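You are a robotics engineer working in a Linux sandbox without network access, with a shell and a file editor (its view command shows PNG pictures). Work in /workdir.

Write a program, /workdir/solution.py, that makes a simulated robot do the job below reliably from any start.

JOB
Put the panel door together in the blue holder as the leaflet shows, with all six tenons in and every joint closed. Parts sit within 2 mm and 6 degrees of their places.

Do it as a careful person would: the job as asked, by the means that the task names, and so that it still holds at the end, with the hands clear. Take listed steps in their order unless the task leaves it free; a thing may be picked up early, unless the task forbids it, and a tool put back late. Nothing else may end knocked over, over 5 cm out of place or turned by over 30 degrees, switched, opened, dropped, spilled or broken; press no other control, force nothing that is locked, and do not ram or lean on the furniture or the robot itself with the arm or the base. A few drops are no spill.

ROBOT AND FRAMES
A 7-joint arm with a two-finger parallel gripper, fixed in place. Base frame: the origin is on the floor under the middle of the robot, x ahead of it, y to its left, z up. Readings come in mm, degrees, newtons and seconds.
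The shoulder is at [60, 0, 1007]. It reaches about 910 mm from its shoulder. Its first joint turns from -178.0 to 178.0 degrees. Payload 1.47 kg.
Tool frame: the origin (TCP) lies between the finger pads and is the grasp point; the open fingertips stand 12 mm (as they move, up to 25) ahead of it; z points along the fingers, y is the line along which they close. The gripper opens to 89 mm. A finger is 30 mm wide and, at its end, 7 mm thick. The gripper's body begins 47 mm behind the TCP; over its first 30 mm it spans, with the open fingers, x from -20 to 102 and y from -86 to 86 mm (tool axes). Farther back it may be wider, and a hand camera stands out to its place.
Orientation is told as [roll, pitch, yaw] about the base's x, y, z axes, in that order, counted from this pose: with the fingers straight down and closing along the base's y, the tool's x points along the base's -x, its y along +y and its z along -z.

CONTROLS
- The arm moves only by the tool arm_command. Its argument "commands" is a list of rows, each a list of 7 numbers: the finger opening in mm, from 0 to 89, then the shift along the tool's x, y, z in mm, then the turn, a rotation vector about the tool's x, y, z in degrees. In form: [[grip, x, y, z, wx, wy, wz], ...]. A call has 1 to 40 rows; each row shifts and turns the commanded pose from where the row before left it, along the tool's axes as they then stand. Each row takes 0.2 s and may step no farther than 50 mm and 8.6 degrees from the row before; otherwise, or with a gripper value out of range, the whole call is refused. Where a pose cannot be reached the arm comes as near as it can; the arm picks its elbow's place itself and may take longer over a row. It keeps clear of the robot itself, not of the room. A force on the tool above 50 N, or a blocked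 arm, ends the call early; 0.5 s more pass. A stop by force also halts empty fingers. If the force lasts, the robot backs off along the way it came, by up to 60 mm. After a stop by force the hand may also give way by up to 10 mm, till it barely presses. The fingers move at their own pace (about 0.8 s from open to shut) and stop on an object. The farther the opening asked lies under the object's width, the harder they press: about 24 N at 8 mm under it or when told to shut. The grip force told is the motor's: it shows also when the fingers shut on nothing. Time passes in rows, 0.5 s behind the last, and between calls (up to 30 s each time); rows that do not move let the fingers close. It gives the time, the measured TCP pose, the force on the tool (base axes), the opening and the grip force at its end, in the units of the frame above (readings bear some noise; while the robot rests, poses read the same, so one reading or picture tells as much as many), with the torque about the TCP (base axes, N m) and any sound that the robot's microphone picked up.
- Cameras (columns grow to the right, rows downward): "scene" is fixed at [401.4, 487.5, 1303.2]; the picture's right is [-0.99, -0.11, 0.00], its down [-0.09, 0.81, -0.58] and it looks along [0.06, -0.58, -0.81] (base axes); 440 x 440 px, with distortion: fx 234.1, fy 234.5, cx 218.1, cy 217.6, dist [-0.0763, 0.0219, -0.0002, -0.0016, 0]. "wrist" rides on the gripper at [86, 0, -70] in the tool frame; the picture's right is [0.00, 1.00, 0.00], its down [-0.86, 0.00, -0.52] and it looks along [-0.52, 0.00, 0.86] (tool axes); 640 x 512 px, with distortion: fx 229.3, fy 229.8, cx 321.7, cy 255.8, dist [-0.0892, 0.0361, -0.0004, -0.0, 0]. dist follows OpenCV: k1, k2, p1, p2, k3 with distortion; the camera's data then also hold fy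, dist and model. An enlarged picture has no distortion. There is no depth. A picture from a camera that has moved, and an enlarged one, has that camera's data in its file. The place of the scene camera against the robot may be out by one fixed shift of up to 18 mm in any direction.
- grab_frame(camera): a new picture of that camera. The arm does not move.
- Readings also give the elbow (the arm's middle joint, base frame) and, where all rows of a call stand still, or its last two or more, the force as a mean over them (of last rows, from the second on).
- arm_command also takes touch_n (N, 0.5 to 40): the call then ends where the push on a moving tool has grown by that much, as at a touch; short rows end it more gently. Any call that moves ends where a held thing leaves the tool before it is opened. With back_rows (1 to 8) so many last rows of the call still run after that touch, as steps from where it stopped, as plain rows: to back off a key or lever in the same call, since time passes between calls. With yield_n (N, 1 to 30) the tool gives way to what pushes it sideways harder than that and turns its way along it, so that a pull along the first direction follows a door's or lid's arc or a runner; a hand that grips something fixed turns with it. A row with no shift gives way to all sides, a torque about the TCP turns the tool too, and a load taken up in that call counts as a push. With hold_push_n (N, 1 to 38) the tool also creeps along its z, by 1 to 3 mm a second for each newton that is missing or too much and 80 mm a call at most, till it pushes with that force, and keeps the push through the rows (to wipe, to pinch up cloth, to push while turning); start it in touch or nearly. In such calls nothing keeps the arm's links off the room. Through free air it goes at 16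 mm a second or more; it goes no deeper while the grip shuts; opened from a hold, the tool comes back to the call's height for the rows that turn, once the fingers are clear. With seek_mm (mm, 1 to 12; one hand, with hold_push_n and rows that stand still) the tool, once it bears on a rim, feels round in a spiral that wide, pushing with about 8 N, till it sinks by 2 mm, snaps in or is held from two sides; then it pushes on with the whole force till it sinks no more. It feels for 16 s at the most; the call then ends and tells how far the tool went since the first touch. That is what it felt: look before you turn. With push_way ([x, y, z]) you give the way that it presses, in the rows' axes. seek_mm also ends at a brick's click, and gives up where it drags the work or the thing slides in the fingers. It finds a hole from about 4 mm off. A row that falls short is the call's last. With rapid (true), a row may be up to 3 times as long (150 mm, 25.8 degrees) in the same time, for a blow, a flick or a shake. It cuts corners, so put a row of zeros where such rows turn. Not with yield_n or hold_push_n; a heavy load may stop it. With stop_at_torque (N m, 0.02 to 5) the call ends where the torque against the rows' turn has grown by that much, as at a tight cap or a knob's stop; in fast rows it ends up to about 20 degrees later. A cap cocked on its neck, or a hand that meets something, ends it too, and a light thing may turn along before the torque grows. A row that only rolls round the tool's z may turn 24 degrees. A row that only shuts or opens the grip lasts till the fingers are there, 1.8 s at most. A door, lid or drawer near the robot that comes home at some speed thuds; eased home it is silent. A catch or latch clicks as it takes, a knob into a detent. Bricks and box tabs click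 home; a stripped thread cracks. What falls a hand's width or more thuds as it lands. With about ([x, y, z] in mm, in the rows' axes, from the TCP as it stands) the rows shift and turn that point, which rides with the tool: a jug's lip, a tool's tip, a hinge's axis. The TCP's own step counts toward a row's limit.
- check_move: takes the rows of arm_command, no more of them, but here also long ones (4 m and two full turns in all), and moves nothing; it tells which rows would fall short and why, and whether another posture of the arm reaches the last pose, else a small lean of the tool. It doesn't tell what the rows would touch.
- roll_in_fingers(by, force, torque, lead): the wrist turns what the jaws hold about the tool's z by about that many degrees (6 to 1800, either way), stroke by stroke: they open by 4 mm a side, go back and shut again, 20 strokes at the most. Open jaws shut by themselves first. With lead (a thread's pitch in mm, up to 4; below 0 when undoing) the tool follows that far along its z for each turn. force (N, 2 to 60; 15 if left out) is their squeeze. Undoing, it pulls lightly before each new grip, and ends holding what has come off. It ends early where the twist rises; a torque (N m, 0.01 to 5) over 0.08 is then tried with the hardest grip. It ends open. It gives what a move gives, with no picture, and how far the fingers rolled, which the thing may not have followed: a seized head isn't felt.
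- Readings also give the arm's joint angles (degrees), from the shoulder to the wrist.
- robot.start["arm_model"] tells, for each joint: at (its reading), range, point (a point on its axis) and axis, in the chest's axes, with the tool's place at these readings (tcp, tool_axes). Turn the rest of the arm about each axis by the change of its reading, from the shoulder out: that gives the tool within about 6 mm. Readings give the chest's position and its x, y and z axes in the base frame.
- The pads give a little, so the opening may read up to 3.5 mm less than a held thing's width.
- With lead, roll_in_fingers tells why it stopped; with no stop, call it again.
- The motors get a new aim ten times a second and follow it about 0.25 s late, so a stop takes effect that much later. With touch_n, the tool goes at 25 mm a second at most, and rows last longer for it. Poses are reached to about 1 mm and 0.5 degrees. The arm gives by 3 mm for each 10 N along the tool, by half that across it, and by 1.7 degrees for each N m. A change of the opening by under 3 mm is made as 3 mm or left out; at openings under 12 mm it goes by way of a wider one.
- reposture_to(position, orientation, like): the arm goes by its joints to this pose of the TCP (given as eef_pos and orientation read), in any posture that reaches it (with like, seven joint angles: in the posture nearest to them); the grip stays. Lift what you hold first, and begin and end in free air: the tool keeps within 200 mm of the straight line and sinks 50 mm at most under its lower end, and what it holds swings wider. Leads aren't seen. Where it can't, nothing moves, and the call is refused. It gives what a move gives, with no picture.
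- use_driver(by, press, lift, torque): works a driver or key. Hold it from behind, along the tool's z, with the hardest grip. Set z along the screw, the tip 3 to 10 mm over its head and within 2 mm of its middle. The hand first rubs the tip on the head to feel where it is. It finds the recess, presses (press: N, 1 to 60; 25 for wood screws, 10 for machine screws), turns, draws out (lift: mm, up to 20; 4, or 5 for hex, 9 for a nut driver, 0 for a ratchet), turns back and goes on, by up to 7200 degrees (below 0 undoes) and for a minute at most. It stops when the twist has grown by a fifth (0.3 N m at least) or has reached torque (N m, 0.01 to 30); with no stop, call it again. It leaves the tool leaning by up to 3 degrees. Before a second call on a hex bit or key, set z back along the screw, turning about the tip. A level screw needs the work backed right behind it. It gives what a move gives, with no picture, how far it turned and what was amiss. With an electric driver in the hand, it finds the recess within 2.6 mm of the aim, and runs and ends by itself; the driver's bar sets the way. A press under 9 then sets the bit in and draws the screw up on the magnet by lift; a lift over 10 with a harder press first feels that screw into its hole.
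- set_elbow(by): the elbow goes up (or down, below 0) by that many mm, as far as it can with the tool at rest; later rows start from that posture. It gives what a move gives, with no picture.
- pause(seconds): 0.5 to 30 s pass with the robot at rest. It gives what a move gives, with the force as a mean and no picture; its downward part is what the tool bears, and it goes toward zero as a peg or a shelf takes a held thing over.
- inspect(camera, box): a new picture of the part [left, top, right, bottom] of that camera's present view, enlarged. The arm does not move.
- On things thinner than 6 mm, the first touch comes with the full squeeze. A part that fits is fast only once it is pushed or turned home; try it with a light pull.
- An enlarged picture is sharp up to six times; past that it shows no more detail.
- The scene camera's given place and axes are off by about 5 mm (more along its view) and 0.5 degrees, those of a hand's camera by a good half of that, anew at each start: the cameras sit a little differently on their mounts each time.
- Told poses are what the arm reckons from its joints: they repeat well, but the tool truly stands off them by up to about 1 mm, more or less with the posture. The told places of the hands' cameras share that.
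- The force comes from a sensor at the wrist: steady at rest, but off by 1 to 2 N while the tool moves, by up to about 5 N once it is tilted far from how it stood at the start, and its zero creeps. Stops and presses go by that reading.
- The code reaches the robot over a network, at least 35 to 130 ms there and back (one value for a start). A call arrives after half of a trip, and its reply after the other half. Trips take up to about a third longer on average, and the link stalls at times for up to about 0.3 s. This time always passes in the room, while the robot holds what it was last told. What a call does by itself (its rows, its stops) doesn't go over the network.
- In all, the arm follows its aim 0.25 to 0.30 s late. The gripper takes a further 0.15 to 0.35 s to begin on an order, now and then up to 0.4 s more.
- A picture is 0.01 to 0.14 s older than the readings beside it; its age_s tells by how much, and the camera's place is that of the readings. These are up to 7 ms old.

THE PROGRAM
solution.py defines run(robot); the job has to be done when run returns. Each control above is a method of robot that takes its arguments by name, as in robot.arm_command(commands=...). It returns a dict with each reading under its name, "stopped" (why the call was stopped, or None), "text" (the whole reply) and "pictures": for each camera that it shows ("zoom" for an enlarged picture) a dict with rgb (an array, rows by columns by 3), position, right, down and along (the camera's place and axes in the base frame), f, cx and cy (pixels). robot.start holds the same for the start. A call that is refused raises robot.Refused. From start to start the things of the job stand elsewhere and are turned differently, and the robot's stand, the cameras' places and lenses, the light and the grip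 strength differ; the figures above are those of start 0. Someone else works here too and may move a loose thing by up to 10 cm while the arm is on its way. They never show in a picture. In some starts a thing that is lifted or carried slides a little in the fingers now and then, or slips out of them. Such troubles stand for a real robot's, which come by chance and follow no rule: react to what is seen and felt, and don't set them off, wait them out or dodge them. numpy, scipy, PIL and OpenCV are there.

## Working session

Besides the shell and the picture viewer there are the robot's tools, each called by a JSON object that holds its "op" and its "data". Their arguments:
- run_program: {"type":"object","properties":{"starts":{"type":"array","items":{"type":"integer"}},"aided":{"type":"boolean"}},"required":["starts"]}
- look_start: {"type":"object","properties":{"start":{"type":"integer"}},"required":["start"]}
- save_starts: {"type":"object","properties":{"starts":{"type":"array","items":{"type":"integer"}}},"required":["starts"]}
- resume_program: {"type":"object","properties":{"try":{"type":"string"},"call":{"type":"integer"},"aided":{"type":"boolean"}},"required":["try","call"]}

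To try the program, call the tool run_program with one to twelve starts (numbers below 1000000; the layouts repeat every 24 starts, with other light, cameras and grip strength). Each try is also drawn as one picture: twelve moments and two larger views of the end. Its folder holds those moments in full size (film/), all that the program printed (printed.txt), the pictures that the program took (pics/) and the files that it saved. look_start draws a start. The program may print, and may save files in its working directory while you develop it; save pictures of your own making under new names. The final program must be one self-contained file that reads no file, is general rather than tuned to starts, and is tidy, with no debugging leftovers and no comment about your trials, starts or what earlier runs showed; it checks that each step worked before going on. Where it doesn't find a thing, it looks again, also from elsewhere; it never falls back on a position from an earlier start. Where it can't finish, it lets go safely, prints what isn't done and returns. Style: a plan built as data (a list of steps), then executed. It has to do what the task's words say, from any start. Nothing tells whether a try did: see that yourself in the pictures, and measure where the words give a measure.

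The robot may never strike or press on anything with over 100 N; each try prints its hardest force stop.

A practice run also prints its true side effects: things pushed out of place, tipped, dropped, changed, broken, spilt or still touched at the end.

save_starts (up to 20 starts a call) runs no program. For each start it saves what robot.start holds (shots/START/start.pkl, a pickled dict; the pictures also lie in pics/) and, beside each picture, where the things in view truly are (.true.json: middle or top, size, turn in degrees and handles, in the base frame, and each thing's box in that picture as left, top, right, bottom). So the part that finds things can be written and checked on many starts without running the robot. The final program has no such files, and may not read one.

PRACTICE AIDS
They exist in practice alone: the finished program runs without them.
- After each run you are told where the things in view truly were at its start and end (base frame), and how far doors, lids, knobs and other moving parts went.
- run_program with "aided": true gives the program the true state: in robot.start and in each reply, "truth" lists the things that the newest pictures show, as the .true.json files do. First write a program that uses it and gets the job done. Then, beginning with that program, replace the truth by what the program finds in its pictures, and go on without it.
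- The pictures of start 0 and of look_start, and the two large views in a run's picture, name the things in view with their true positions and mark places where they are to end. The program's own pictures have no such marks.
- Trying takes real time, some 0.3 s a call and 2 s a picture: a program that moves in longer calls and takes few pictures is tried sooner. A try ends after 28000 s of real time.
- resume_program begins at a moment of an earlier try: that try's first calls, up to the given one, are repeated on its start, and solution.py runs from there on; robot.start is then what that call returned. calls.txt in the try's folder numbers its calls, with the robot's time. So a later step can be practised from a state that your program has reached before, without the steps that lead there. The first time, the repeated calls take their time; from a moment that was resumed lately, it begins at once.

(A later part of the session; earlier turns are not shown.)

```bash
cd /workdir/dev; cat p4*.py p5*.py
```

```text
# ---------------------------------------------------------------- pictures and edge fitting

class View:
    """One picture of the wrist camera, with the hand as it stood then."""

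    def __init__(self, picture, tool, opening, camera):
        self.rgb = picture["rgb"]
        self.told = frame(np.c_[picture["right"], picture["down"], picture["along"]], picture["position"])
        self.focal = np.array([picture["f"], picture.get("fy", picture["f"])])
        self.centre = np.array([picture["cx"], picture["cy"]])
        self.distortion = picture.get("dist", np.zeros(5))
        self.tool, self.camera = tool, camera
        self.hand = (finger_boxes(opening) + HAND_BODY).at(tool)

    @property
    def pose(self):
        return self.pose_with(np.eye(4))

    def pose_with(self, remount):
        return self.tool @ remount @ self.camera.mount @ inverse(self.tool) @ self.told

    @property
    def eye(self):
        return self.pose[:3, 3]

    def project(self, points, pose=None):
        """Pixels of base-frame points; those behind the camera land far outside."""
        local = carry(inverse(self.pose if pose is None else pose), points)
        x, y = (local[..., i] / np.maximum(local[..., 2], 1e-3) for i in (0, 1))
        k1, k2, p1, p2, k3 = self.distortion
        r2 = np.minimum(x * x + y * y, 5.0)
        radial = 1 + r2 * (k1 + r2 * (k2 + r2 * k3))
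        bent = np.stack([x * radial + 2 * p1 * x * y + p2 * (r2 + 2 * x * x),
                         y * radial + 2 * p2 * x * y + p1 * (r2 + 2 * y * y)], -1)
        return bent * self.focal + self.centre

    def rays(self, pixels):
        """Unit directions of pixels, in the camera's axes."""
        lens = np.array([[self.focal[0], 0, self.centre[0]], [0, self.focal[1], self.centre[1]], [0, 0, 1]])
        flat = cv2.undistortPoints(np.array(pixels, float).reshape(-1, 1, 2), lens,
                                   np.array(self.distortion, float))[:, 0]
        return unit(np.c_[flat, np.ones(len(flat))])

    @cached_property
    def all_rays(self):
        pixels = np.indices(self.rgb.shape[:2])[::-1].transpose(1, 2, 0)
        return self.rays(pixels).reshape(self.rgb.shape).astype(np.float32)

    def on_plane(self, pixels, height):
        rays = self.rays(pixels) @ self.pose[:3, :3].T
        return self.eye + rays * (height - self.eye[2]) / np.minimum(rays[:, 2:], -1e-3)

    def grain(self, points):
        """How many pixels an edge at these points may be off, as the drawings are not exact."""
        return np.maximum(1, 0.22 * self.focal[0] / np.linalg.norm(points - self.eye, axis=-1))

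    def within(self, pixels, margin=2):
        return ((pixels >= margin) & (pixels < np.array(self.rgb.shape[1::-1]) - 1 - margin)).all(-1)

    def sees(self, points, screens):
        seen = self.within(self.project(points))
        seen[seen] = ~(screens + self.hand).hide(points[seen], self.eye)
        return seen


def sample(image, pixels):
    """Interpolated values of an image at an array of pixels."""
    flat = np.clip(pixels.reshape(-1, 2), -10, 5000).astype(np.float32)
    grid = np.resize(flat, (len(flat) // 1000 + 1, 1000, 2))
    values = cv2.remap(image, grid, None, cv2.INTER_LINEAR, borderMode=cv2.BORDER_REPLICATE)
    return values.reshape(-1, *image.shape[2:])[:len(flat)].reshape(*pixels.shape[:-1], *image.shape[2:])


def edge_points(shape, pose, view, screens, count):
    """Points on the shape's visible edges: own-frame places, pixels and picture normals."""
    starts, spans = shape.edges[:, 0], shape.edges[:, 1] - shape.edges[:, 0]
    fine = np.linspace(0, 1, 25)[:, None, None]
    traced = view.project(carry(pose, starts + spans * fine))
    lengths = np.linalg.norm(np.diff(traced, axis=0), axis=2) * view.within(traced[1:]) * view.within(traced[:-1])
    # Short edges get more than their share of points, since they tell where the long ones end.
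    shares = np.sqrt(lengths.sum(0)) * (lengths.sum(0) > 5)
    numbers = np.ceil(np.minimum(count * shares / max(shares.sum(), 1), lengths.sum(0) / 2.5)).astype(int)
    owner = np.repeat(np.arange(len(starts)), numbers)
    if not len(owner):
        return np.zeros((0, 3)), np.zeros((0, 2)), np.zeros((0, 2)), owner
    part = np.concatenate([
        np.interp((np.arange(n) + 1) / (n + 1) * lengths[:, i].sum(),
                  np.r_[0, np.cumsum(lengths[:, i] + 1e-9)], fine.ravel())
        for i, n in enumerate(numbers)])
    local = starts[owner] + spans[owner] * part[:, None]
    seen = view.sees(carry(pose, local), screens + shape.solid.grown(-0.05).at(pose))
    local, owner = local[seen], owner[seen]
    pixels = view.project(carry(pose, local))
    along = unit(view.project(carry(pose, local + unit(spans[owner]) * 0.1)) - pixels)
    return local, pixels, along[:, ::-1] * (1, -1), owner


def edge_candidates(view, pixels, normals, reach, keep=6):
    """Where the colour steps along each normal, in pixels, and how clearly (0 to 1)."""
    offsets = np.arange(-reach - 3, reach + 4)
    beside = np.arange(-3, 4)[:, None, None] * (normals[:, ::-1] * (1, -1))[:, None, None]
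    grid = pixels[:, None, None] + offsets[:, None] * normals[:, None, None] + beside
    profile = sample(view.rgb.astype(np.float32), grid).mean(1)
    slope = np.linalg.norm(ndimage.gaussian_filter1d(profile, 0.9, axis=1, order=1), axis=2)
    before, here, after = slope[:, 2:-4], slope[:, 3:-3], slope[:, 4:-2]
    contrast = np.maximum(here - 0.9, 0) / (profile[:, 3:-3].mean(2) + 25)
    clearness = contrast / (contrast + 0.025) * (here > before) * (here >= after)
    places = offsets[3:-3] + np.clip(0.5 * (after - before) / (2 * here - before - after + 1e-6), -0.5, 0.5)
    best = np.argsort(-clearness, axis=1)[:, :keep]
    return np.take_along_axis(places, best, 1), np.take_along_axis(clearness, best, 1)


@dataclass
class Fit:
    pose: np.ndarray
    support: float
    points: int
    mount: np.ndarray


def best_change(jacobian, places, clearness, spread, centre, search):
    """The change of parameters that lays the edge points on the edge candidates."""
    prior = np.diag(1 / spread ** 2) * len(jacobian) / 60

    def best_of(changes, blur):
        for width in np.geomspace(blur, 0.7, 10):
            misses = places - (changes @ jacobian.T)[..., None]
            weights = clearness * np.exp(-0.5 * (misses / width) ** 2)
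            score = weights.max(2).mean(1)
            weights /= (weights.sum(2, keepdims=True) + 0.15) * width ** 2
            normal = (jacobian.T * weights.sum(2)[:, None]) @ jacobian + prior
            pull = (weights * places).sum(2) @ jacobian + prior @ centre
            changes = np.linalg.solve(normal, pull[..., None])[..., 0]
        return changes[np.argmax(score - 0.002 * (((changes - centre) / spread) ** 2).sum(1))]

    if not search:
        return best_of(np.zeros((1, len(spread))), 1.5)
    blur = max(1.5, 0.2 * np.sqrt(((jacobian * spread) ** 2).sum(1).mean()))
    trials = np.random.default_rng(0).normal(size=(3000, len(spread))) * spread
    trials *= np.linspace(0, 1.3, len(trials))[:, None] ** 0.5
    some = slice(None, None, max(1, len(jacobian) // 200))
    reach = int(np.abs(places).max()) + 2
    steps = np.arange(-reach, reach + 1)[:, None]
    table = (clearness[some, None] * np.exp(-0.5 * ((steps - places[some, None]) / blur) ** 2)).max(2)
    index = np.clip(np.rint(trials @ jacobian[some].T).astype(int) + reach, 0, 2 * reach)
    scores = table[np.arange(len(table)), index].sum(1)
    change = best_of(trials[np.r_[0, np.argsort(-scores)[:15]]], blur)
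    # Few edges tell some directions apart, so each direction is also searched by itself.
    ways = np.linalg.svd(jacobian * spread, full_matrices=False)[2][:5] * spread
    return best_of(change + (np.linspace(-3, 3, 15)[:, None, None] * ways).reshape(-1, len(spread)), 1.5)


def fit_edges(shape, pose, views, spread, screens=Boxes(), axes=None):
    """Refines a pose until the shape's edges lie on those in the views.

    The spread tells how far off the pose may be, as a nudge in the given axes
    (else the shape's own). Six more numbers let the camera's mount vary too.
    """
    spread = np.array(spread, float)
    axes = pose if axes is None else axes
    grip = inverse(axes) @ pose
    change, support, total = np.zeros(len(spread)), 0.0, 0

    def unpack(values):
        return axes @ nudge(values) @ grip, nudge(values[6:]) if len(values) > 6 else np.eye(4)

    for stage in range(3):
        rows = []
        for view in views:
            placed, mount = unpack(change)
            local, _, normals, _ = edge_points(shape, placed, view, screens, 600)
            if len(local) < 4:
                continue
            pixels = [view.project(carry(moved, local), view.pose_with(mounted)) for moved, mounted
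                      in map(unpack, change + np.r_[[0 * change], 0.01 * np.eye(len(change))])]
            jacobian = ((np.array(pixels[1:]) - pixels[0]) * normals).sum(2).T / 0.01
            grain = view.grain(carry(placed, local))[:, None]
            leaps = 3 * np.percentile(np.linalg.norm(jacobian * spread, axis=1), 90) if stage == 0 else 0
            reach = int(min(max(leaps, 5 * grain.mean()), 90))
            places, clearness = edge_candidates(view, pixels[0], normals, reach, 10 if stage == 0 else 4)
            rows.append((jacobian / grain, places / grain, clearness))
        if not rows:
            return Fit(pose, 0.0, 0, np.eye(4))
        jacobian, places, clearness = (np.concatenate(column) for column in zip(*rows))
        step = best_change(jacobian, places, clearness, spread, -change, stage == 0)
        change = change + step
        near = np.abs(places - (jacobian @ step)[:, None]) < 1.2
        support, total = ((clearness * near).max(1) > 0.2).mean(), len(jacobian)
    placed, mount = unpack(change)
    return Fit(placed, support, total, mount)


# ---------------------------------------------------------------- finding things by their colour

def tints(view):
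    """Logarithms of red and of blue, each against green."""
    logs = np.log(cv2.GaussianBlur(view.rgb.astype(np.float32), (0, 0), 0.9) + 3)
    return logs[..., [0, 2]] - logs[..., [1]]


def likeness(view, colour):
    """How well each pixel has the colour, from 0 to 1; the parts board is the reference."""
    def ramp(values, low, high):
        return np.clip((values - low) / (high - low), 0, 1)

    red, blue = np.moveaxis(tints(view) - np.float32(view.camera.board_tint), 2, 0)
    warmth, purple = red - blue, red + 0.8 * blue
    if colour == "blue":
        return ramp(-warmth, 0.2, 0.4)
    if colour == "brown":
        return ramp(warmth, 0.18, 0.36) * ramp(purple, 0.11, 0.21)
    return ramp(warmth, 0.13, 0.27) * ramp(purple, 0.25, 0.15)


def depth_map(view, solid):
    """For each pixel, how far from the camera it meets the solid."""
    depth = np.full(view.rgb.shape[:2], 1e4, np.float32)
    wires = np.array(blocks(centred((1, 1, 1))), float)
    wires = np.linspace(wires[:, 0], wires[:, 1], 9).reshape(-1, 3)
    for pose, half in zip(solid.poses, solid.halves):
        points = carry(pose, wires * half)
        points = points[(points - view.eye) @ view.pose[:3, 2] > 5]
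        if len(points):
            (left, top), (right, bottom) = np.clip(
                np.percentile(view.project(points), (0, 100), axis=0) + [[-2], [3]], 0, 4000).astype(int)
            window = depth[top:bottom, left:right]
            rays = view.all_rays[top:bottom, left:right] @ (view.pose[:3, :3].T @ pose[:3, :3])
            enter, leave = slab_passage(carry(inverse(pose), view.eye), rays, half)
            window[:] = np.minimum(window, np.where((enter < leave) & (leave > 0), enter, 1e4))
    return depth


def blue_patches(view, height):
    """Middle, heading, length and width of each blue patch, as if it lay level at that height."""
    mask = cv2.morphologyEx((likeness(view, "blue") > 0.5).astype(np.uint8), cv2.MORPH_OPEN, np.ones((3, 3)))
    patches = []
    for contour in cv2.findContours(mask, cv2.RETR_EXTERNAL, cv2.CHAIN_APPROX_NONE)[0]:
        if cv2.contourArea(contour) > 250 and view.within(contour[:, 0], 1).all():
            middle, sides, angle = cv2.minAreaRect(view.on_plane(contour[:, 0], height)[:, :2].astype(np.float32))
            patches.append((np.r_[middle, height], angle + 90 * (sides[1] > sides[0]), max(sides), min(sides)))
    return patches


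def find_holder(view):
    """The holder's pose from one wide view, or None. Its known length tells how far off it is."""
    fits = []
    for middle, yaw, length, width in blue_patches(view, view.eye[2] - 400):
        if 3.6 < length / max(width, 1) < 5.4:
            place = view.eye + (middle - view.eye) * 376 / length
            for half_turn in (0, 180):
                fit = Fit(shift(place) @ spin(Z * (yaw + half_turn)), 0, 0, None)
                for spread in ((4, 4, 8, 0.4, 0.4, 1), (2, 2, 3, 0.4, 0.4, 0.4)):
                    fit = fit_edges(FIXTURES, fit.pose, [view], spread)
                fits.append(fit)
    best = max(fits, key=lambda fit: fit.support, default=None)
    if best is None or best.support < 0.6:
        return None
    return shift(best.pose[:3, 3]) @ spin(Z * heading(best.pose[:3, 0]))


def find_leaflet(views, holder):
    """The leaflet's pose from the blue figure on it, or None."""
    table = holder[2, 3] + TABLE_TOP
    for view in views:
        for middle, yaw, length, width in blue_patches(view, table + LEAFLET_MARK[2]):
            if 160 < length < 230 and width < 110:
                yaw += 180 * (abs(wrap(yaw - heading(holder[:3, 0]))) > 90)
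                fit = Fit(shift(middle) @ spin(Z * yaw) @ shift(-LEAFLET_MARK), 0, 0, None)
                for spread in ((6, 6, 0.3, 0.1, 0.1, 3), (2, 2, 0.3, 0.1, 0.1, 0.5)):
                    fit = fit_edges(LEAFLET, fit.pose, views, spread)
                if fit.support > 0.6:
                    return fit.pose
    return None


def skin(shape):
    """Points spread over the shape's hull, each with the area vector that it stands for."""
    counts = np.clip(np.rint(shape.half / shape.half.min() * 1.6), 3, 8).astype(int)
    inner = shape.half - np.minimum(0.25 * shape.half, 2.5)
    ticks = [np.linspace(-half, half, count) for count, half in zip(counts, inner)]
    points, areas = [], []
    for axis, side in itertools.product(range(3), (1, -1)):
        face = list(itertools.product(*ticks[:axis], [side * (shape.half[axis] - 0.5)], *ticks[axis + 1:]))
        points += face
        areas += [np.eye(3)[axis] * 2 * shape.half.prod() / shape.half[axis] / len(face)] * len(face)
    return np.array(points), np.array(areas)


class Evidence:
    """Where the views show a colour (+1) or lack it (-1), unless known things account for that."""

    def __init__(self, views, colour, known):
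        self.views, self.maps = views, []
        self.solid = sum((shape.solid.at(pose) for shape, pose in known), Boxes())
        alike = sum((shape.solid.at(pose) for shape, pose in known if shape.colour == colour), Boxes())
        for view in views:
            values = 2 * likeness(view, colour) - 1
            values[(depth_map(view, alike.grown(2)) < 1e4) & (values > 0)] = 0
            values[[0, -1]] = values[:, [0, -1]] = 0
            self.maps.append(np.dstack([values, depth_map(view, self.solid.grown(1) + view.hand.grown(2))]))

    def at(self, index, points):
        view = self.views[index]
        values, depth = np.moveaxis(sample(self.maps[index], view.project(points)), -1, 0)
        return values * (np.linalg.norm(points - view.eye, axis=-1) < depth + 4)

    def hull(self, points):
        """The points that have the colour in several views and lack it in none."""
        votes = np.zeros(len(points))
        for index in range(len(self.views)):
            here = self.at(index, points)
            points, votes = points[here > -0.5], (votes + here)[here > -0.5]
        points = points[votes > min(1.5, len(self.views) - 0.5)]
        return points[~self.solid.grown(2).contain(points)]

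    def blobs(self, points, spacing, volume):
        """The connected parts of the hull; first those that have about the given volume."""
        points = self.hull(points)
        if not len(points):
            return []
        tree = cKDTree(points)
        _, labels = connected_components(tree.sparse_distance_matrix(tree, 1.5 * spacing), directed=False)
        misfits = np.abs(np.log(np.bincount(labels) * spacing ** 3 / volume))
        return [points[labels == label] for label in np.argsort(misfits) if misfits[label] < 3]

    def cover(self, shape, poses):
        """For each pose, the evidence under the shape's outlines, and the area that bears any."""
        points, areas = skin(shape)
        turns = poses[:, :3, :3].transpose(0, 2, 1)
        points, areas = points @ turns + poses[:, None, :3, 3], areas @ turns
        total, sight = np.zeros((2, len(poses)))
        for index, view in enumerate(self.views):
            weights = np.abs((areas * unit(points - view.eye)).sum(2))
            here = self.at(index, points)
            total += (weights * here).sum(1)
            sight += (weights * (here != 0)).sum(1)
        return total, sight

    def fill(self, shape, pose):
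        """How well the shape's outlines are filled, from -1 to 1; None if it is hardly in sight."""
        total, sight = self.cover(shape, pose[None])
        return total[0] / sight[0] if sight[0] > 2 * shape.half.prod() / np.median(shape.half) else None

    def search(self, shape, seeds, floor):
        """Poses in which the shape covers most of the colour: one for each way to rest, one leaning."""
        chance = np.random.default_rng(0)
        levers = np.sqrt((shape.half ** 2).sum() - shape.half ** 2)
        found = []
        for resting in [*RESTING, None] if len(seeds) else ():
            poses = np.tile(np.eye(4), (1500, 1, 1))
            poses[:, :3, 3] = chance.choice(seeds, len(poses))
            if resting is None:
                poses[:, :3, :3], free = Rotation.random(len(poses), random_state=chance).as_matrix(), np.ones(3)
            else:
                poses[:, :3, :3] = Rotation.from_rotvec(Z * chance.uniform(0, np.pi, (len(poses), 1))).as_matrix()
                poses, free = poses @ resting, np.abs(resting[2, :3])
            for step in np.geomspace(0.3 * np.median(shape.half) + 3, 0.5, 14):
                poses[:, 2, 3] = np.maximum(poses[:, 2, 3], floor + np.abs(poses[:, 2, :3]) @ shape.half)
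                best = poses[np.argsort(-self.cover(shape, poses)[0])[:20]]
                sizes = chance.normal(size=(240, 6)) * step * (chance.random((240, 6)) < 0.6)
                steps = np.tile(np.eye(4), (240, 1, 1))
                steps[:, :3, 3] = sizes[:, :3] * np.sqrt(shape.half / np.median(shape.half))
                steps[:, :3, :3] = Rotation.from_rotvec(sizes[:, 3:] * free / levers).as_matrix()
                poses = np.r_[best, np.tile(best, (12, 1, 1)) @ steps]
            found.append(best[0])
        return found


def edge_votes(shape, edges, pose, views, screens):
    """How many points of these edges of the shape are in sight, and how many of them show."""
    seen = shown = 0
    for view in views:
        _, pixels, normals, _ = edge_points(shape.only(edges), pose, view, screens, 100)
        if len(pixels):
            places, clearness = edge_candidates(view, pixels, normals, 5, 4)
            seen += len(pixels)
            shown += ((clearness * (np.abs(places) < 1.5)).max(1) > 0.35).sum()
    return seen, shown
```

```bash
cd /workdir/dev; cat p6*.py; sed -n 1,170p p7*.py
```

```text
# ---------------------------------------------------------------- planning grasps and routes

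# In the holder's frame: the table, and the room beyond its end that the hand keeps out of.
FURNITURE = Boxes.spanning((-460, 1500, -280, 700, -80, TABLE_TOP), (-1500, -515, -190, 700, -80, 135))
OVER_THE_TABLE = Boxes.spanning((-420, 520, -250, 330, TABLE_TOP, 300))
# Where the fingertips may come on each kind of part; the least area for a firm grip, and one that makes it sure.
HOLDS = {
    STILE: ([X * x for x in (0, 25, -25, 50, -50)], 250, 800),
    END_RAIL: ([Z * z for z in (46, -46, 34, -34, 20, -20)], 200, 850),
    MIDDLE_RAIL: ([Z * z for z in (46, -46, 34, -34, 20, -20)], 200, 850),
    PANEL: ([np.array([x, 0, z]) for x in (0, 30, -30) for z in (46, -46, 60, -60)], 250, 850),
    TENON: ([np.array([x, 0, z]) for x in (0, 4, -4) for z in (9, -9, 5, -5)], 140, 340),
}
# A tenon that lies flat can only be pinched with the fingertips' corners, at these places.
PINCHES = {TENON: [np.array([0, y, z]) for y in (3, -3) for z in (10, -10)]}
PAD = np.array([(x, 0, -z) for x in np.arange(-14, 15, 2) for z in np.arange(3, 37, 2)], float)
FINGER_ROOM = 11.0
STAND_OFF = 55.0
LIFT = 35.0
HOVER = 22.0


def raised(poses, height):
    return shift(Z * height) @ poses


def backed(tools, length=STAND_OFF):
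    return tools @ shift(-Z * length)


@dataclass
class Grasp:
    """The tool's pose and the middle of the contact, both in the part's frame."""
    tool: np.ndarray
    contact: np.ndarray
    width: float
    firm: bool
    cost: float

    @property
    def opening(self):
        return self.width + FINGER_ROOM


@cache
def grasps_of(shape):
    holds, firm_area, sure_area = HOLDS[shape]
    thin, _, long = np.argsort(shape.half)
    grasps = []
    for axis, side, turn in itertools.product(np.flatnonzero(shape.half < 25), (1, -1), range(0, 360, 15)):
        width, closing = 2 * shape.half[axis], np.eye(3)[axis] * side
        approach = carry(spin(closing * turn), np.eye(3)[thin if axis == long else long])
        axes = np.c_[np.cross(closing, approach), closing, approach]
        tips = [(hold + approach * bite, firm_area) for hold in holds for bite in (-9, -6, -3, 0, 3, 6, 10, 14)]
        tips += [(pinch + axes[:, 0] * corner, 10) for pinch in PINCHES.get(shape, ()) for corner in (0, 15, -15)]
        for tip, least_area in {(tuple(tip * (closing == 0)), area) for tip, area in tips}:
            pad = carry(frame(axes, tip), PAD)
            pad = pad[shape.hull.contain(pad)]
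            area, tool = 4 * len(pad), backed(frame(axes, tip), fingertip(width))
            if area > least_area and (HAND_BODY + HAND_CAMERA).at(tool).clearance(shape.hull) > 6:
                cost = 3 * max(0, 1 - area / sure_area) + 0.1 * area / sure_area + 0.8 * (axis != thin)
                grasps.append(Grasp(tool, pad.mean(0), width, area > firm_area and axis != long, cost))
    return grasps


def touching(spot, yaw, lean):
    """The tool's pose in which the lowest edge of the closed fingertips rests on a spot."""
    tool = tool_pose(spot, yaw, lean)
    ends = carry(tool, [(x, y, fingertip(0)) for x, y in oblong(-15, 15, -7, 7)])
    return shift(spot - ends[ends[:, 2] < ends[:, 2].min() + 0.5].mean(0)) @ tool


@dataclass
class Transfer:
    """A way to bring a part to a goal: the grasp, and the part's pose at the goal."""
    grasp: Grasp
    goal: np.ndarray
    cost: float

    @property
    def tool(self):
        return self.goal @ self.grasp.tool


class Planner:
    """Finds poses and paths that the arm can reach and that keep clear of given obstacles."""

    def __init__(self, kinematics):
        self.kinematics = kinematics

    def reaches(self, tools):
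        return (self.kinematics.spare_reach(tools) > 12) & (np.abs(self.kinematics.twist(tools)) < 135)

    def room(self, tool, carried, obstacles):
        """The clearance of the arm's end, with the boxes that ride on the tool."""
        return (carried.at(tool) + self.kinematics.forearm(tool)).clearance(obstacles)

    def posture_costs(self, shape, pose, rise):
        """For each grasp, how awkward it is to hold a part so; infinite beyond the arm's reach or under the part."""
        grasps, floor = grasps_of(shape), shape.hull.at(pose).corners()[:, 2].min()
        tools = pose @ np.array([grasp.tool for grasp in grasps])
        levers = np.linalg.norm(np.array([grasp.contact for grasp in grasps]) @ pose[:2, :3].T, axis=1)
        costs = ((lean_of(tools) / 35) ** 2 + levers * shape.half.prod() / 1e6
                 + np.abs(self.kinematics.twist(tools)) / 600)
        within = self.reaches(np.array([tools, raised(tools, rise), backed(tools)])).all(0)
        tips = tools[:, 2, 3] + tools[:, 2, 2] * 24 - np.abs(tools[:, 2, 0]) * 15
        return np.where(within & (lean_of(tools) < 62) & (tips > floor), costs, np.inf)

    def tightness(self, tool, grasp, obstacles, rise):
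        """The cost of little room for the hand at a grasp, on coming and on leaving."""
        opened, closed = hand_boxes(grasp.opening), hand_boxes(grasp.width)
        room = np.inf
        for stop, hand in [(tool, opened + closed), (backed(tool, STAND_OFF / 2), opened), (backed(tool), opened),
                           (raised(tool, rise / 2), closed), (raised(tool, rise), closed)]:
            room = min(room, self.room(stop, hand, obstacles))
            if room < (1.5 if grasp.firm else 0.5):
                return np.inf
        return 0.3 * max(0, 7 - room)

    def transfer(self, shape, pose, goals, rise, obstacles):
        """The best transfer of a part to one of the goals, which it enters from `rise` above; or None."""
        grasps = grasps_of(shape)
        goals = [goal @ turn for goal in goals for turn in shape.symmetries]
        costs = (np.array([grasp.cost + 2 * (not grasp.firm) for grasp in grasps])
                 + self.posture_costs(shape, pose, LIFT) / 2
                 + np.array([self.posture_costs(shape, goal, rise) for goal in goals]))
        best, picks = Transfer(None, None, np.inf), {}
        for i, j in zip(*np.unravel_index(np.argsort(costs, axis=None), costs.shape)):
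            if costs[i, j] >= best.cost - 0.05:
                break
            if j not in picks:
                picks[j] = self.tightness(pose @ grasps[j].tool, grasps[j], obstacles, LIFT)
            cost = costs[i, j] + picks[j]
            if cost < best.cost:
                cost += self.tightness(goals[i] @ grasps[j].tool, grasps[j], obstacles, rise)
            if cost < best.cost:
                best = Transfer(grasps[j], goals[i], cost)
        return best if best.grasp else None

    def can_take(self, shape, pose, obstacles):
        grasps, costs = grasps_of(shape), self.posture_costs(shape, pose, LIFT)
        return sum(self.tightness(pose @ grasps[i].tool, grasps[i], obstacles, LIFT) < np.inf
                   for i in np.flatnonzero(np.isfinite(costs))[::3]) >= 4

    def fingertip_poses(self, shape, pose):
        """Reachable poses of the closed fingertips on top of a part, the plainest first."""
        up, long = np.argmax(np.abs(pose[2, :3])), np.argmax(shape.half)
        top = np.eye(3)[up] * np.sign(pose[2, up]) * shape.half
        spots = carry(pose, [top + np.eye(3)[long] * shape.half * share * (long != up) for share in (0, 0.6, -0.6)])
        bearing = self.kinematics.bearing(pose[:3, 3])
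        tools = [touching(spot, bearing + 180 + twist, carry(spin(Z * (bearing + way)), -Y * lean)[:2])
                 for lean in (0, 20, 35, 50) for spot in spots for way in range(0, 360, 45 if lean else 360)
                 for twist in (0, 45, -45, 90)]
        return [tool for tool in tools if self.reaches(np.array([tool, raised(tool, LIFT)])).all()]

    def drag(self, shape, pose, obstacles, table):
        """Where to press on a part, and which way to drag it, so that it can be taken afterwards; or None."""
        inward = unit((self.kinematics.shoulder - pose[:3, 3]) * (1, 1, 0))
        tools, hand, body = self.fingertip_poses(shape, pose), hand_boxes(0), shape.hull.grown(-2)
        for length, turn in itertools.product((35, 60, 90, 130), (0, 30, -30, 60, -60, 90, -90, 135, -135, 180)):
            way = carry(spin(Z * turn), inward) * length
            stops = [shift(way * share) for share in np.linspace(0, 1, length // 10 + 1)]
            end = stops[-1] @ pose
            if (table.contain(end[None, :3, 3])[0] and body.at(*stops[1:] @ pose).clearance(obstacles) > 0
                    and self.can_take(shape, end, obstacles)):
                for tool in tools:
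                    path = np.array([raised(tool, LIFT), *stops @ tool, raised(stops[-1] @ tool, LIFT)])
                    if self.reaches(path).all() and all(self.room(stop, hand, obstacles) > 3 for stop in path):
                        return tool, way
        return None

    def drawn_in(self, pose):
        """The pose, brought towards the robot until it is within reach."""
        inward = unit((self.kinematics.shoulder - pose[:3, 3]) * (1, 1, 0))
        for _ in range(60):
            if self.kinematics.spare_reach(pose) > 12:
                break
            pose = shift(inward * 6) @ pose
        return pose

    def route(self, start, end, carried, obstacles, least_height):
        """The lowest path from one pose to another that keeps well clear, or None."""
        def clear(poses, margin):
            return all(self.room(pose, carried, obstacles) >= margin for pose in poses)

        snug = [min(self.room(pose, carried, obstacles) - 0.5, 6) for pose in (start, end)]
        for margin, rise in itertools.product((24, 10), range(0, 330, 20)):
            height = max(min(start[2, 3], end[2, 3]), least_height) + rise
            first, last = (self.drawn_in(raised(pose, max(0, height - pose[2, 3]))) for pose in (start, end))
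            if not clear([first, last], margin):
                continue
            across = [self.drawn_in(pose) for pose in self.kinematics.sweep(first, last)]
            finely = [pose for pair in zip([first] + across, across) for pose in straight(*pair, 18)]
            if (clear(finely, margin) and clear(straight(start, first, 10), snug[0])
                    and clear(straight(last, end, 10), snug[1])):
                return straight(start, first) + across + straight(last, end)
        return None


# ---------------------------------------------------------------- looking

KIT = {STILE: 2, MIDDLE_RAIL: 1, END_RAIL: 2, PANEL: 2, TENON: 6}
RAILS = (MIDDLE_RAIL, END_RAIL)
# Places over the table for wide views: x and y in the holder's frame, and the tool's outward lean.
STATIONS = [(300, -170, 15), (140, -100, 22), (-40, -110, 28), (-230, -70, 35), (-400, -130, 30), (-260, -250, 15)]
MORE_STATIONS = [(-330, 20, 20), (-130, 60, 10), (90, 60, 10), (330, 30, 20), (170, -270, 0), (-60, -270, 0)]
STATION_HEIGHT = 300.0
# The empty hand passes over the tallest loose part, since that may have been moved.
TRAVEL_HEIGHT = 160.0


class Camera:
    """The wrist camera, with what has been learnt about its mount and its colours."""

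    def __init__(self, arm):
        self.arm, self.mount, self.board_tint = arm, np.eye(4), (-0.05, -0.1)
        self.first = self.view(arm.robot.start["pictures"]["wrist"])

    def view(self, picture):
        return View(picture, self.arm.tool, self.arm.gap + 1, self)

    def wide(self):
        return self.view(self.arm.robot.grab_frame(camera="wrist")["pictures"]["wrist"])

    def zoom(self, points):
        """An enlarged view of as many of the points as the camera has before it."""
        size = np.array(self.first.rgb.shape[1::-1])
        pixels = np.clip(self.first.project(carry(self.first.tool @ inverse(self.arm.tool), points)), 0, size)
        half = size / 2 * np.clip(((np.ptp(pixels, axis=0) + 16) / size).max(), 1 / 6, 1)
        middle = np.clip((pixels.min(0) + pixels.max(0)) / 2, half, size - half)
        box = np.r_[middle - half, middle + half].round().astype(int).tolist()
        return self.view(self.arm.robot.inspect(camera="wrist", box=box)["pictures"]["zoom"])

    def calibrate(self, holder, views):
        """Finds the mount from the fixtures and the open fingers; returns the holder's pose, or None."""
        fit = fit_edges(FIXTURES, holder, views, (3, 3, 5, 0.2, 0.1, 0.4, 3, 3, 5, 0.3, 0.3, 0.3))
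        self.mount = fit.mount @ self.mount
        fingers = self.zoom(carry(self.arm.tool, FINGERS.edges.reshape(-1, 3)))
        fingers.hand = Boxes()
        for spread in (2.5, 0.5):
            pads = fit_edges(FINGERS, fingers.tool, [fingers], [spread] * 3 + [0.01] * 3)
            held = 0.01 if pads.support > 0.85 else spread
            if pads.support > 0.85:
                self.mount = inverse(pads.pose) @ fingers.tool @ self.mount
            fit = fit_edges(FIXTURES, levelled(fit.pose), views,
                            [spread] * 3 + [0.1, 0.05, 0.3] + [held] * 3 + [0.3] * 3)
            self.mount = fit.mount @ self.mount
        if fit.support < 0.6:
            self.mount = np.eye(4)
            return None
        bare = carry(fit.pose, [(x, y, BOARD_TOP) for x in range(-200, 200, 10) for y in (-60, 60, 85)])
        self.board_tint = np.median(np.concatenate(
            [sample(tints(view), view.project(bare))[view.sees(bare, Boxes())] for view in views]), axis=0)
        return levelled(fit.pose)


def levelled(pose, limit=1.5):
    """The pose with one axis set truly upright, if it nearly is."""
    axis = pose[:3, np.argmax(np.abs(pose[2, :3]))]
    axis = axis * np.sign(axis[2])
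    tilt = angle_between(axis, Z)
    turn = spin(unit(np.cross(axis, Z)) * tilt * (tilt < limit))
    return frame((turn @ pose)[:3, :3], pose[:3, 3])


def leeway(shape, length):
    """The spread of a pose that moves the shape's corners by about that length."""
    return np.r_[[length] * 3, np.degrees(0.7 * length / np.sqrt((shape.half ** 2).sum() - shape.half ** 2))]


def around(point, size):
    return point + CORNERS * size


@dataclass(eq=False)
class Part:
    shape: Shape
    pose: np.ndarray
    seat: object = None


class Workplace:
    """What is known about the things on the table, and the ways to learn it."""

    def __init__(self, arm):
        self.arm, self.camera, self.planner = arm, Camera(arm), Planner(arm.kinematics)
        self.holder = self.leaflet = None
        self.parts = []
        self.load = Boxes()

    def things(self, *without):
        things = [(shape, self.holder) for shape in (HOLDER, RACKS, BOARD)]
        if self.leaflet is not None:
            things.append((LEAFLET, self.leaflet))
        return things + [(part.shape, part.pose) for part in self.parts if part not in without]

    def screens(self, *without):
        return sum((shape.solid.at(pose) for shape, pose in self.things(*without)), Boxes())

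    def obstacles(self, *without):
        solids = [(shape.hull if shape in KIT else shape.solid).at(pose) for shape, pose in self.things(*without)]
        return sum(solids, FURNITURE.at(self.holder))

    def route_to(self, pose):
        carried = hand_boxes(self.arm.gap) + self.load
        if self.arm.opening > self.arm.gap + 3 or not len(self.load.poses):
            carried = carried + finger_boxes(self.arm.opening)
        far = np.linalg.norm((pose - self.arm.aim)[:2, 3]) > 100 and not len(self.load.poses)
        return self.planner.route(self.arm.aim, pose, carried, self.obstacles(),
                                  self.holder[2, 3] + TRAVEL_HEIGHT * far)

    def travel(self, pose, path=None):
        path = path or self.route_to(pose)
        if path is None:
            raise Setback("there is no free way for the hand")
        if not self.arm.follow(path + [pose]):
            raise Setback(f"the arm was stopped on its way ({self.arm.stopped})")
        self.arm.resync()
        self.arm.keep_elbow_up()

    def outlook(self, place, lean):
        """The tool over a place, leaning away from the robot, with its camera on the far side."""
        bearing = self.arm.kinematics.bearing(place)
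        return self.planner.drawn_in(tool_pose(place, bearing + 180, carry(spin(Z * bearing), -Y * lean)[:2]))

    def stations(self, places=STATIONS):
        poses = [self.outlook(carry(self.holder, (x, y, STATION_HEIGHT)), lean) for x, y, lean in places]
        return [pose for pose in poses if self.planner.room(pose, hand_boxes(WIDE_OPEN), self.obstacles()) > 12]

    def wide_views(self, places=STATIONS):
        self.arm.opening = WIDE_OPEN
        stations, views = self.stations(places), []
        if stations and distance(self.arm.aim, stations[-1])[0] < distance(self.arm.aim, stations[0])[0]:
            stations.reverse()
        for station in stations:
            self.travel(station)
            views.append(self.camera.wide())
        return views

    def close_views(self, points):
        """Enlarged views of the points, from the two nearest stations that have them in sight."""
        def remoteness(station):
            local = carry(self.camera.first.tool @ inverse(station), points)
            eye = carry(station, CAMERA_PLACE)
            hidden = ~self.camera.first.sees(local, Boxes()) | self.screens().hide(points, eye)
            return np.linalg.norm(points.mean(0) - eye) + 500 * hidden.mean()

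        views = []
        for station in sorted(self.stations(STATIONS + MORE_STATIONS), key=remoteness)[:2]:
            self.travel(station)
            views.append(self.camera.zoom(points))
        return views

    def look_at(self, point, tool, size, height=110):
        """An enlarged view round a point, with the tool turned as given and as near as is safe."""
        for extra in range(0, 240, 20):
            pose = self.planner.drawn_in(shift(point - carry(tool, (0.4 * extra, 0, height + extra))) @ tool)
            if self.planner.room(pose, hand_boxes(self.arm.opening), self.obstacles()) > 15:
                self.travel(pose)
                return self.camera.zoom(around(point, size))
        raise Setback("there is no room for a close look")

    def find_fixtures(self):
        """Finds the holder and calibrates the camera on it; returns the wide views taken for that."""
        shoulder = self.arm.kinematics.shoulder
        self.arm.opening = WIDE_OPEN
        self.arm.move(raised(self.arm.aim, max(0, shoulder[2] + 85 - self.arm.aim[2, 3])))
        for radius, bearing in itertools.product((415, 330, 520), (8, 35, -20, 65, -50)):
            self.arm.reposture(self.outlook(shoulder + carry(spin(Z * bearing), (radius, 0, 85)), 15))
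```

```bash
cd /workdir/dev; sed -n 171,400p p7*.py
```

```text
            self.holder = find_holder(self.camera.wide())
            if self.holder is not None:
                views = self.wide_views()
                self.holder = self.camera.calibrate(self.holder, views)
                if self.holder is not None:
                    return views
        raise Setback("the holder was not found")

    def missing(self, *shapes):
        return sum(KIT[shape] for shape in shapes) - sum(part.shape in shapes for part in self.parts)

    def is_gone(self, part, views):
        """Whether the views show the part's place without its colour and without its edges."""
        fill = Evidence(views, part.shape.colour, self.things(part)).fill(part.shape, part.pose)
        if fill is None or part.shape is TENON:
            return (fill or 0) < -0.4
        return fill < 0.1 and (not part.seat or fit_edges(
            part.shape, part.pose, views, leeway(part.shape, 1), self.screens(part)).support < 0.5)

    def forget_moved(self, views):
        """Forgets the parts that the views show to be gone; tells whether there were any."""
        gone = [part for part in self.parts if self.is_gone(part, views)]
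        self.parts = [part for part in self.parts if part not in gone]
        return bool(gone)

    def take_stock(self, likely):
        """Brings the list of parts up to date. Places where a shape is likely to be are looked at first."""
        views = self.find_fixtures() if self.holder is None else self.wide_views()
        self.leaflet = next((pose for pose in (find_leaflet(views, self.holder), self.leaflet)
                             if pose is not None), None)
        self.forget_moved(views)
        for shape, poses in [(TENON, TENON_SOCKETS), (PANEL, PANEL_SLOTS), *likely]:
            self.look_for(shape, [self.holder @ pose for pose in poses])
        self.search_table(views)
        if self.missing(*KIT):
            self.search_table(views + self.wide_views(MORE_STATIONS))

    def look_for(self, shape, poses):
        """Adds the parts that close views show at these poses."""
        poses = [pose for pose in poses if not any(
            part.shape.hull.at(part.pose).contain(pose[None, :3, 3] + Z * 2)[0] for part in self.parts)]
        if poses and self.missing(shape):
            views = self.close_views(carry(shift(Z * 3), shape.hull.at(*poses).corners()))
            for pose in poses:
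                fit = fit_edges(shape, pose, views, leeway(shape, 1.2), self.screens())
                if fit.support > 0.62 and fit.points > 40 and self.missing(shape):
                    self.parts.append(Part(shape, levelled(fit.pose)))

    def search_table(self, views):
        """Adds the missing parts that the wide views show anywhere on the table."""
        found = []
        for shapes in ((STILE,), RAILS, (PANEL,), (TENON,)):
            while self.missing(*shapes) and (part := self.find(shapes[0], views)):
                found.append(part)
                self.parts.append(part)
        for part in found:
            if part.shape is STILE:
                self.tell_mortises(part)
            elif part.shape in RAILS:
                self.tell_grooves(part)

    def find(self, shape, views):
        """A part of that shape that is not known yet, or None. Pale ones are confirmed from near by."""
        step = max(3.0, 0.7 * shape.half.min())
        top = TABLE_TOP + step + min(130, 2 * shape.half.max() + 25)
        points = carry(self.holder, np.mgrid[-460:520:step, -280:330:step, TABLE_TOP + 2:top:step].reshape(3, -1).T)
        evidence = Evidence(views, shape.colour, self.things())
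        for blob in evidence.blobs(points, step, 8 * shape.half.prod())[:8]:
            fit, best_views = self.search(shape, evidence, blob), views
            if fit and fit.support > 0.5 and shape.colour == "pale":
                middle, size = fit.pose[:3, 3], shape.half.max() + 10
                best_views = self.close_views(around(middle, size))
                close = Evidence(best_views, shape.colour, self.things())
                fit = self.search(shape, close, close.hull(points[np.linalg.norm(points - middle, axis=1) < size]))
            if fit and fit.support > 0.6:
                part = Part(shape, fit.pose)
                self.refit(part, best_views, shape.plain)
                return part
        return None

    def search(self, shape, evidence, seeds):
        """The best fit of the shape to its colour about these points, or None."""
        fits = [fit_edges(shape.plain, pose, evidence.views, leeway(shape, 2), evidence.solid)
                for pose in evidence.search(shape, seeds, self.holder[2, 3] + TABLE_TOP)]
        fits = [fit for fit in fits if (evidence.fill(shape, fit.pose) or 0) > (0.1 if shape is TENON else 0.45)]
        return max(fits, key=lambda fit: fit.support * evidence.cover(shape, fit.pose[None])[0][0], default=None)

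    def slot_votes(self, part, slots, turn):
        """Takes one close view of a part's slotted face after another.

        After each it yields, for the part's pose and for that pose turned, how many points
        of the slots have been in sight, and what share of them showed.
        """
        def slant(station):
            return -abs(unit(carry(station, CAMERA_PLACE) - part.pose[:3, 3]) @ part.pose[:3, 2])

        shape, screens, votes = part.shape, self.screens(part), np.zeros((2, 2))
        for station in sorted(self.stations(), key=slant):
            self.travel(station)
            views = [self.camera.zoom(carry(part.pose, CORNERS * np.minimum(shape.half, 65)))]
            pose = fit_edges(shape.plain, part.pose, views, leeway(shape, 1.5), screens).pose
            votes += [edge_votes(shape, slots, side, views, screens) for side in (pose, pose @ turn)]
            yield votes[:, 0], votes[:, 1] / np.maximum(votes[:, 0], 1)

    def tell_mortises(self, stile):
        """Turns a stile's pose so that its mortises are where the views show them."""
        lead, turn = 0, spin(X * 180)
        for seen, shares in self.slot_votes(stile, STILE_SLOTS, turn):
            lead = (seen * (shares - 0.5)) @ (1, -1)
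            if abs(lead) > 20 + 0.15 * seen.sum():
                break
        if lead < 0:
            stile.pose = stile.pose @ turn

    def tell_grooves(self, rail):
        """Finds which of a rail's sides are grooved."""
        shares, turn = np.zeros(2), spin(Z * 180)
        for count, (seen, shares) in enumerate(self.slot_votes(rail, RAIL_GROOVE, turn)):
            if count and seen.min() >= 10 and np.abs(shares - 0.45).min() > 0.2 and shares.max() > 0.45:
                break
        rail.shape = MIDDLE_RAIL if shares.min() > 0.45 else END_RAIL
        if shares[1] > shares[0]:
            rail.pose = rail.pose @ turn

    def refit(self, part, views, shape):
        """Fits a loose part anew. One that rests on the board or the table is level, and its height is known."""
        def bottom(pose):
            return shape.hull.at(pose).corners()[:, 2].min() - self.holder[2, 3]

        screens = self.screens(part)
        spread = leeway(shape, 1.2) * (4 if part.shape is STILE else 1, 1, 1, 1, 1, 1)
        free = fit_edges(shape, part.pose, views, spread, screens)
        part.pose, pose = free.pose, levelled(free.pose, 4)
        upright = np.abs(pose[2, :3]) > 0.9999
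        floor = min(BOARD_TOP, TABLE_TOP, key=lambda level: abs(level - bottom(pose)))
        if upright.any() and abs(floor - bottom(pose)) < 4.4:
            spread = np.r_[np.where(upright, 0.25, 0.8), np.where(upright, spread[3:], 0.05)]
            if shape is PANEL:
                spread[3] = 1.5
            resting = fit_edges(shape, raised(pose, floor - bottom(pose)), views, spread, screens)
            if resting.support > free.support - 0.1:
                part.pose = raised(resting.pose, max(0, floor - bottom(resting.pose)))

    def examine(self, part, grasp):
        """Measures a part closely, ending with the hand before it."""
        shape, tool = part.shape, part.pose @ grasp.tool
        long = shape is STILE and abs(part.pose[2, 0]) < 0.5
        spots = carry(part.pose, [X * 150, X * -150] if long else [grasp.contact])
        size = min(shape.half.max() + 6, 45)
        views = [self.look_at(spot, tool, size, 90) for spot in self.nearest_first(spots)]
        if self.forget_moved([self.camera.wide()]):
            raise Setback("a part has been moved")
        self.travel(backed(tool))
        views.append(self.camera.zoom(around(carry(part.pose, grasp.contact), size)))
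        self.refit(part, views, shape)
        fits = [fit_edges(shape, part.pose, [view], leeway(shape, 0.4), self.screens(part)) for view in views]
        if fits[-1].points < 20 or any(fit.support < 0.65 for fit in fits if fit.points >= 20):
            self.parts.remove(part)
            raise Setback(f"the {shape.name} is not where it was")

    def measure_seat(self, seat, tool):
        """Looks at what is to take a part; returns how it stands off the drawing."""
        mouths = carry(self.holder, seat.mouths)
        hosts = [part for part in self.parts
                 if part.seat and part.shape.hull.grown(10).at(part.pose).contain(mouths).any()]
        host = assembly([(part.shape, part.seat.pose) for part in hosts] or [(HOLDER, np.eye(4))])
        # Seen from as far as the held part's end will be, errors of the camera's mount cancel out.
        height = np.linalg.norm(raised(tool, seat.depth + 14)[:3, 3] - mouths.mean(0))
        views = [self.look_at(mouth, tool, (28, 28, 10), height) for mouth in self.nearest_first(mouths)]
        fit = fit_edges(host, self.holder, views, (1.2, 1.2, 0.25, 0.1, 0.05, 0.4),
                        self.screens(*hosts).grown(-0.3), frame(self.holder[:3, :3], mouths.mean(0)))
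        if fit.support > 0.55:
            return fit.pose @ inverse(self.holder)
        if self.forget_moved([self.camera.wide()]):
            raise Setback("a part has been moved")
        return np.eye(4)

    def nearest_first(self, points):
        return sorted(points, key=lambda point: np.linalg.norm(point - self.arm.aim[:3, 3]))
```

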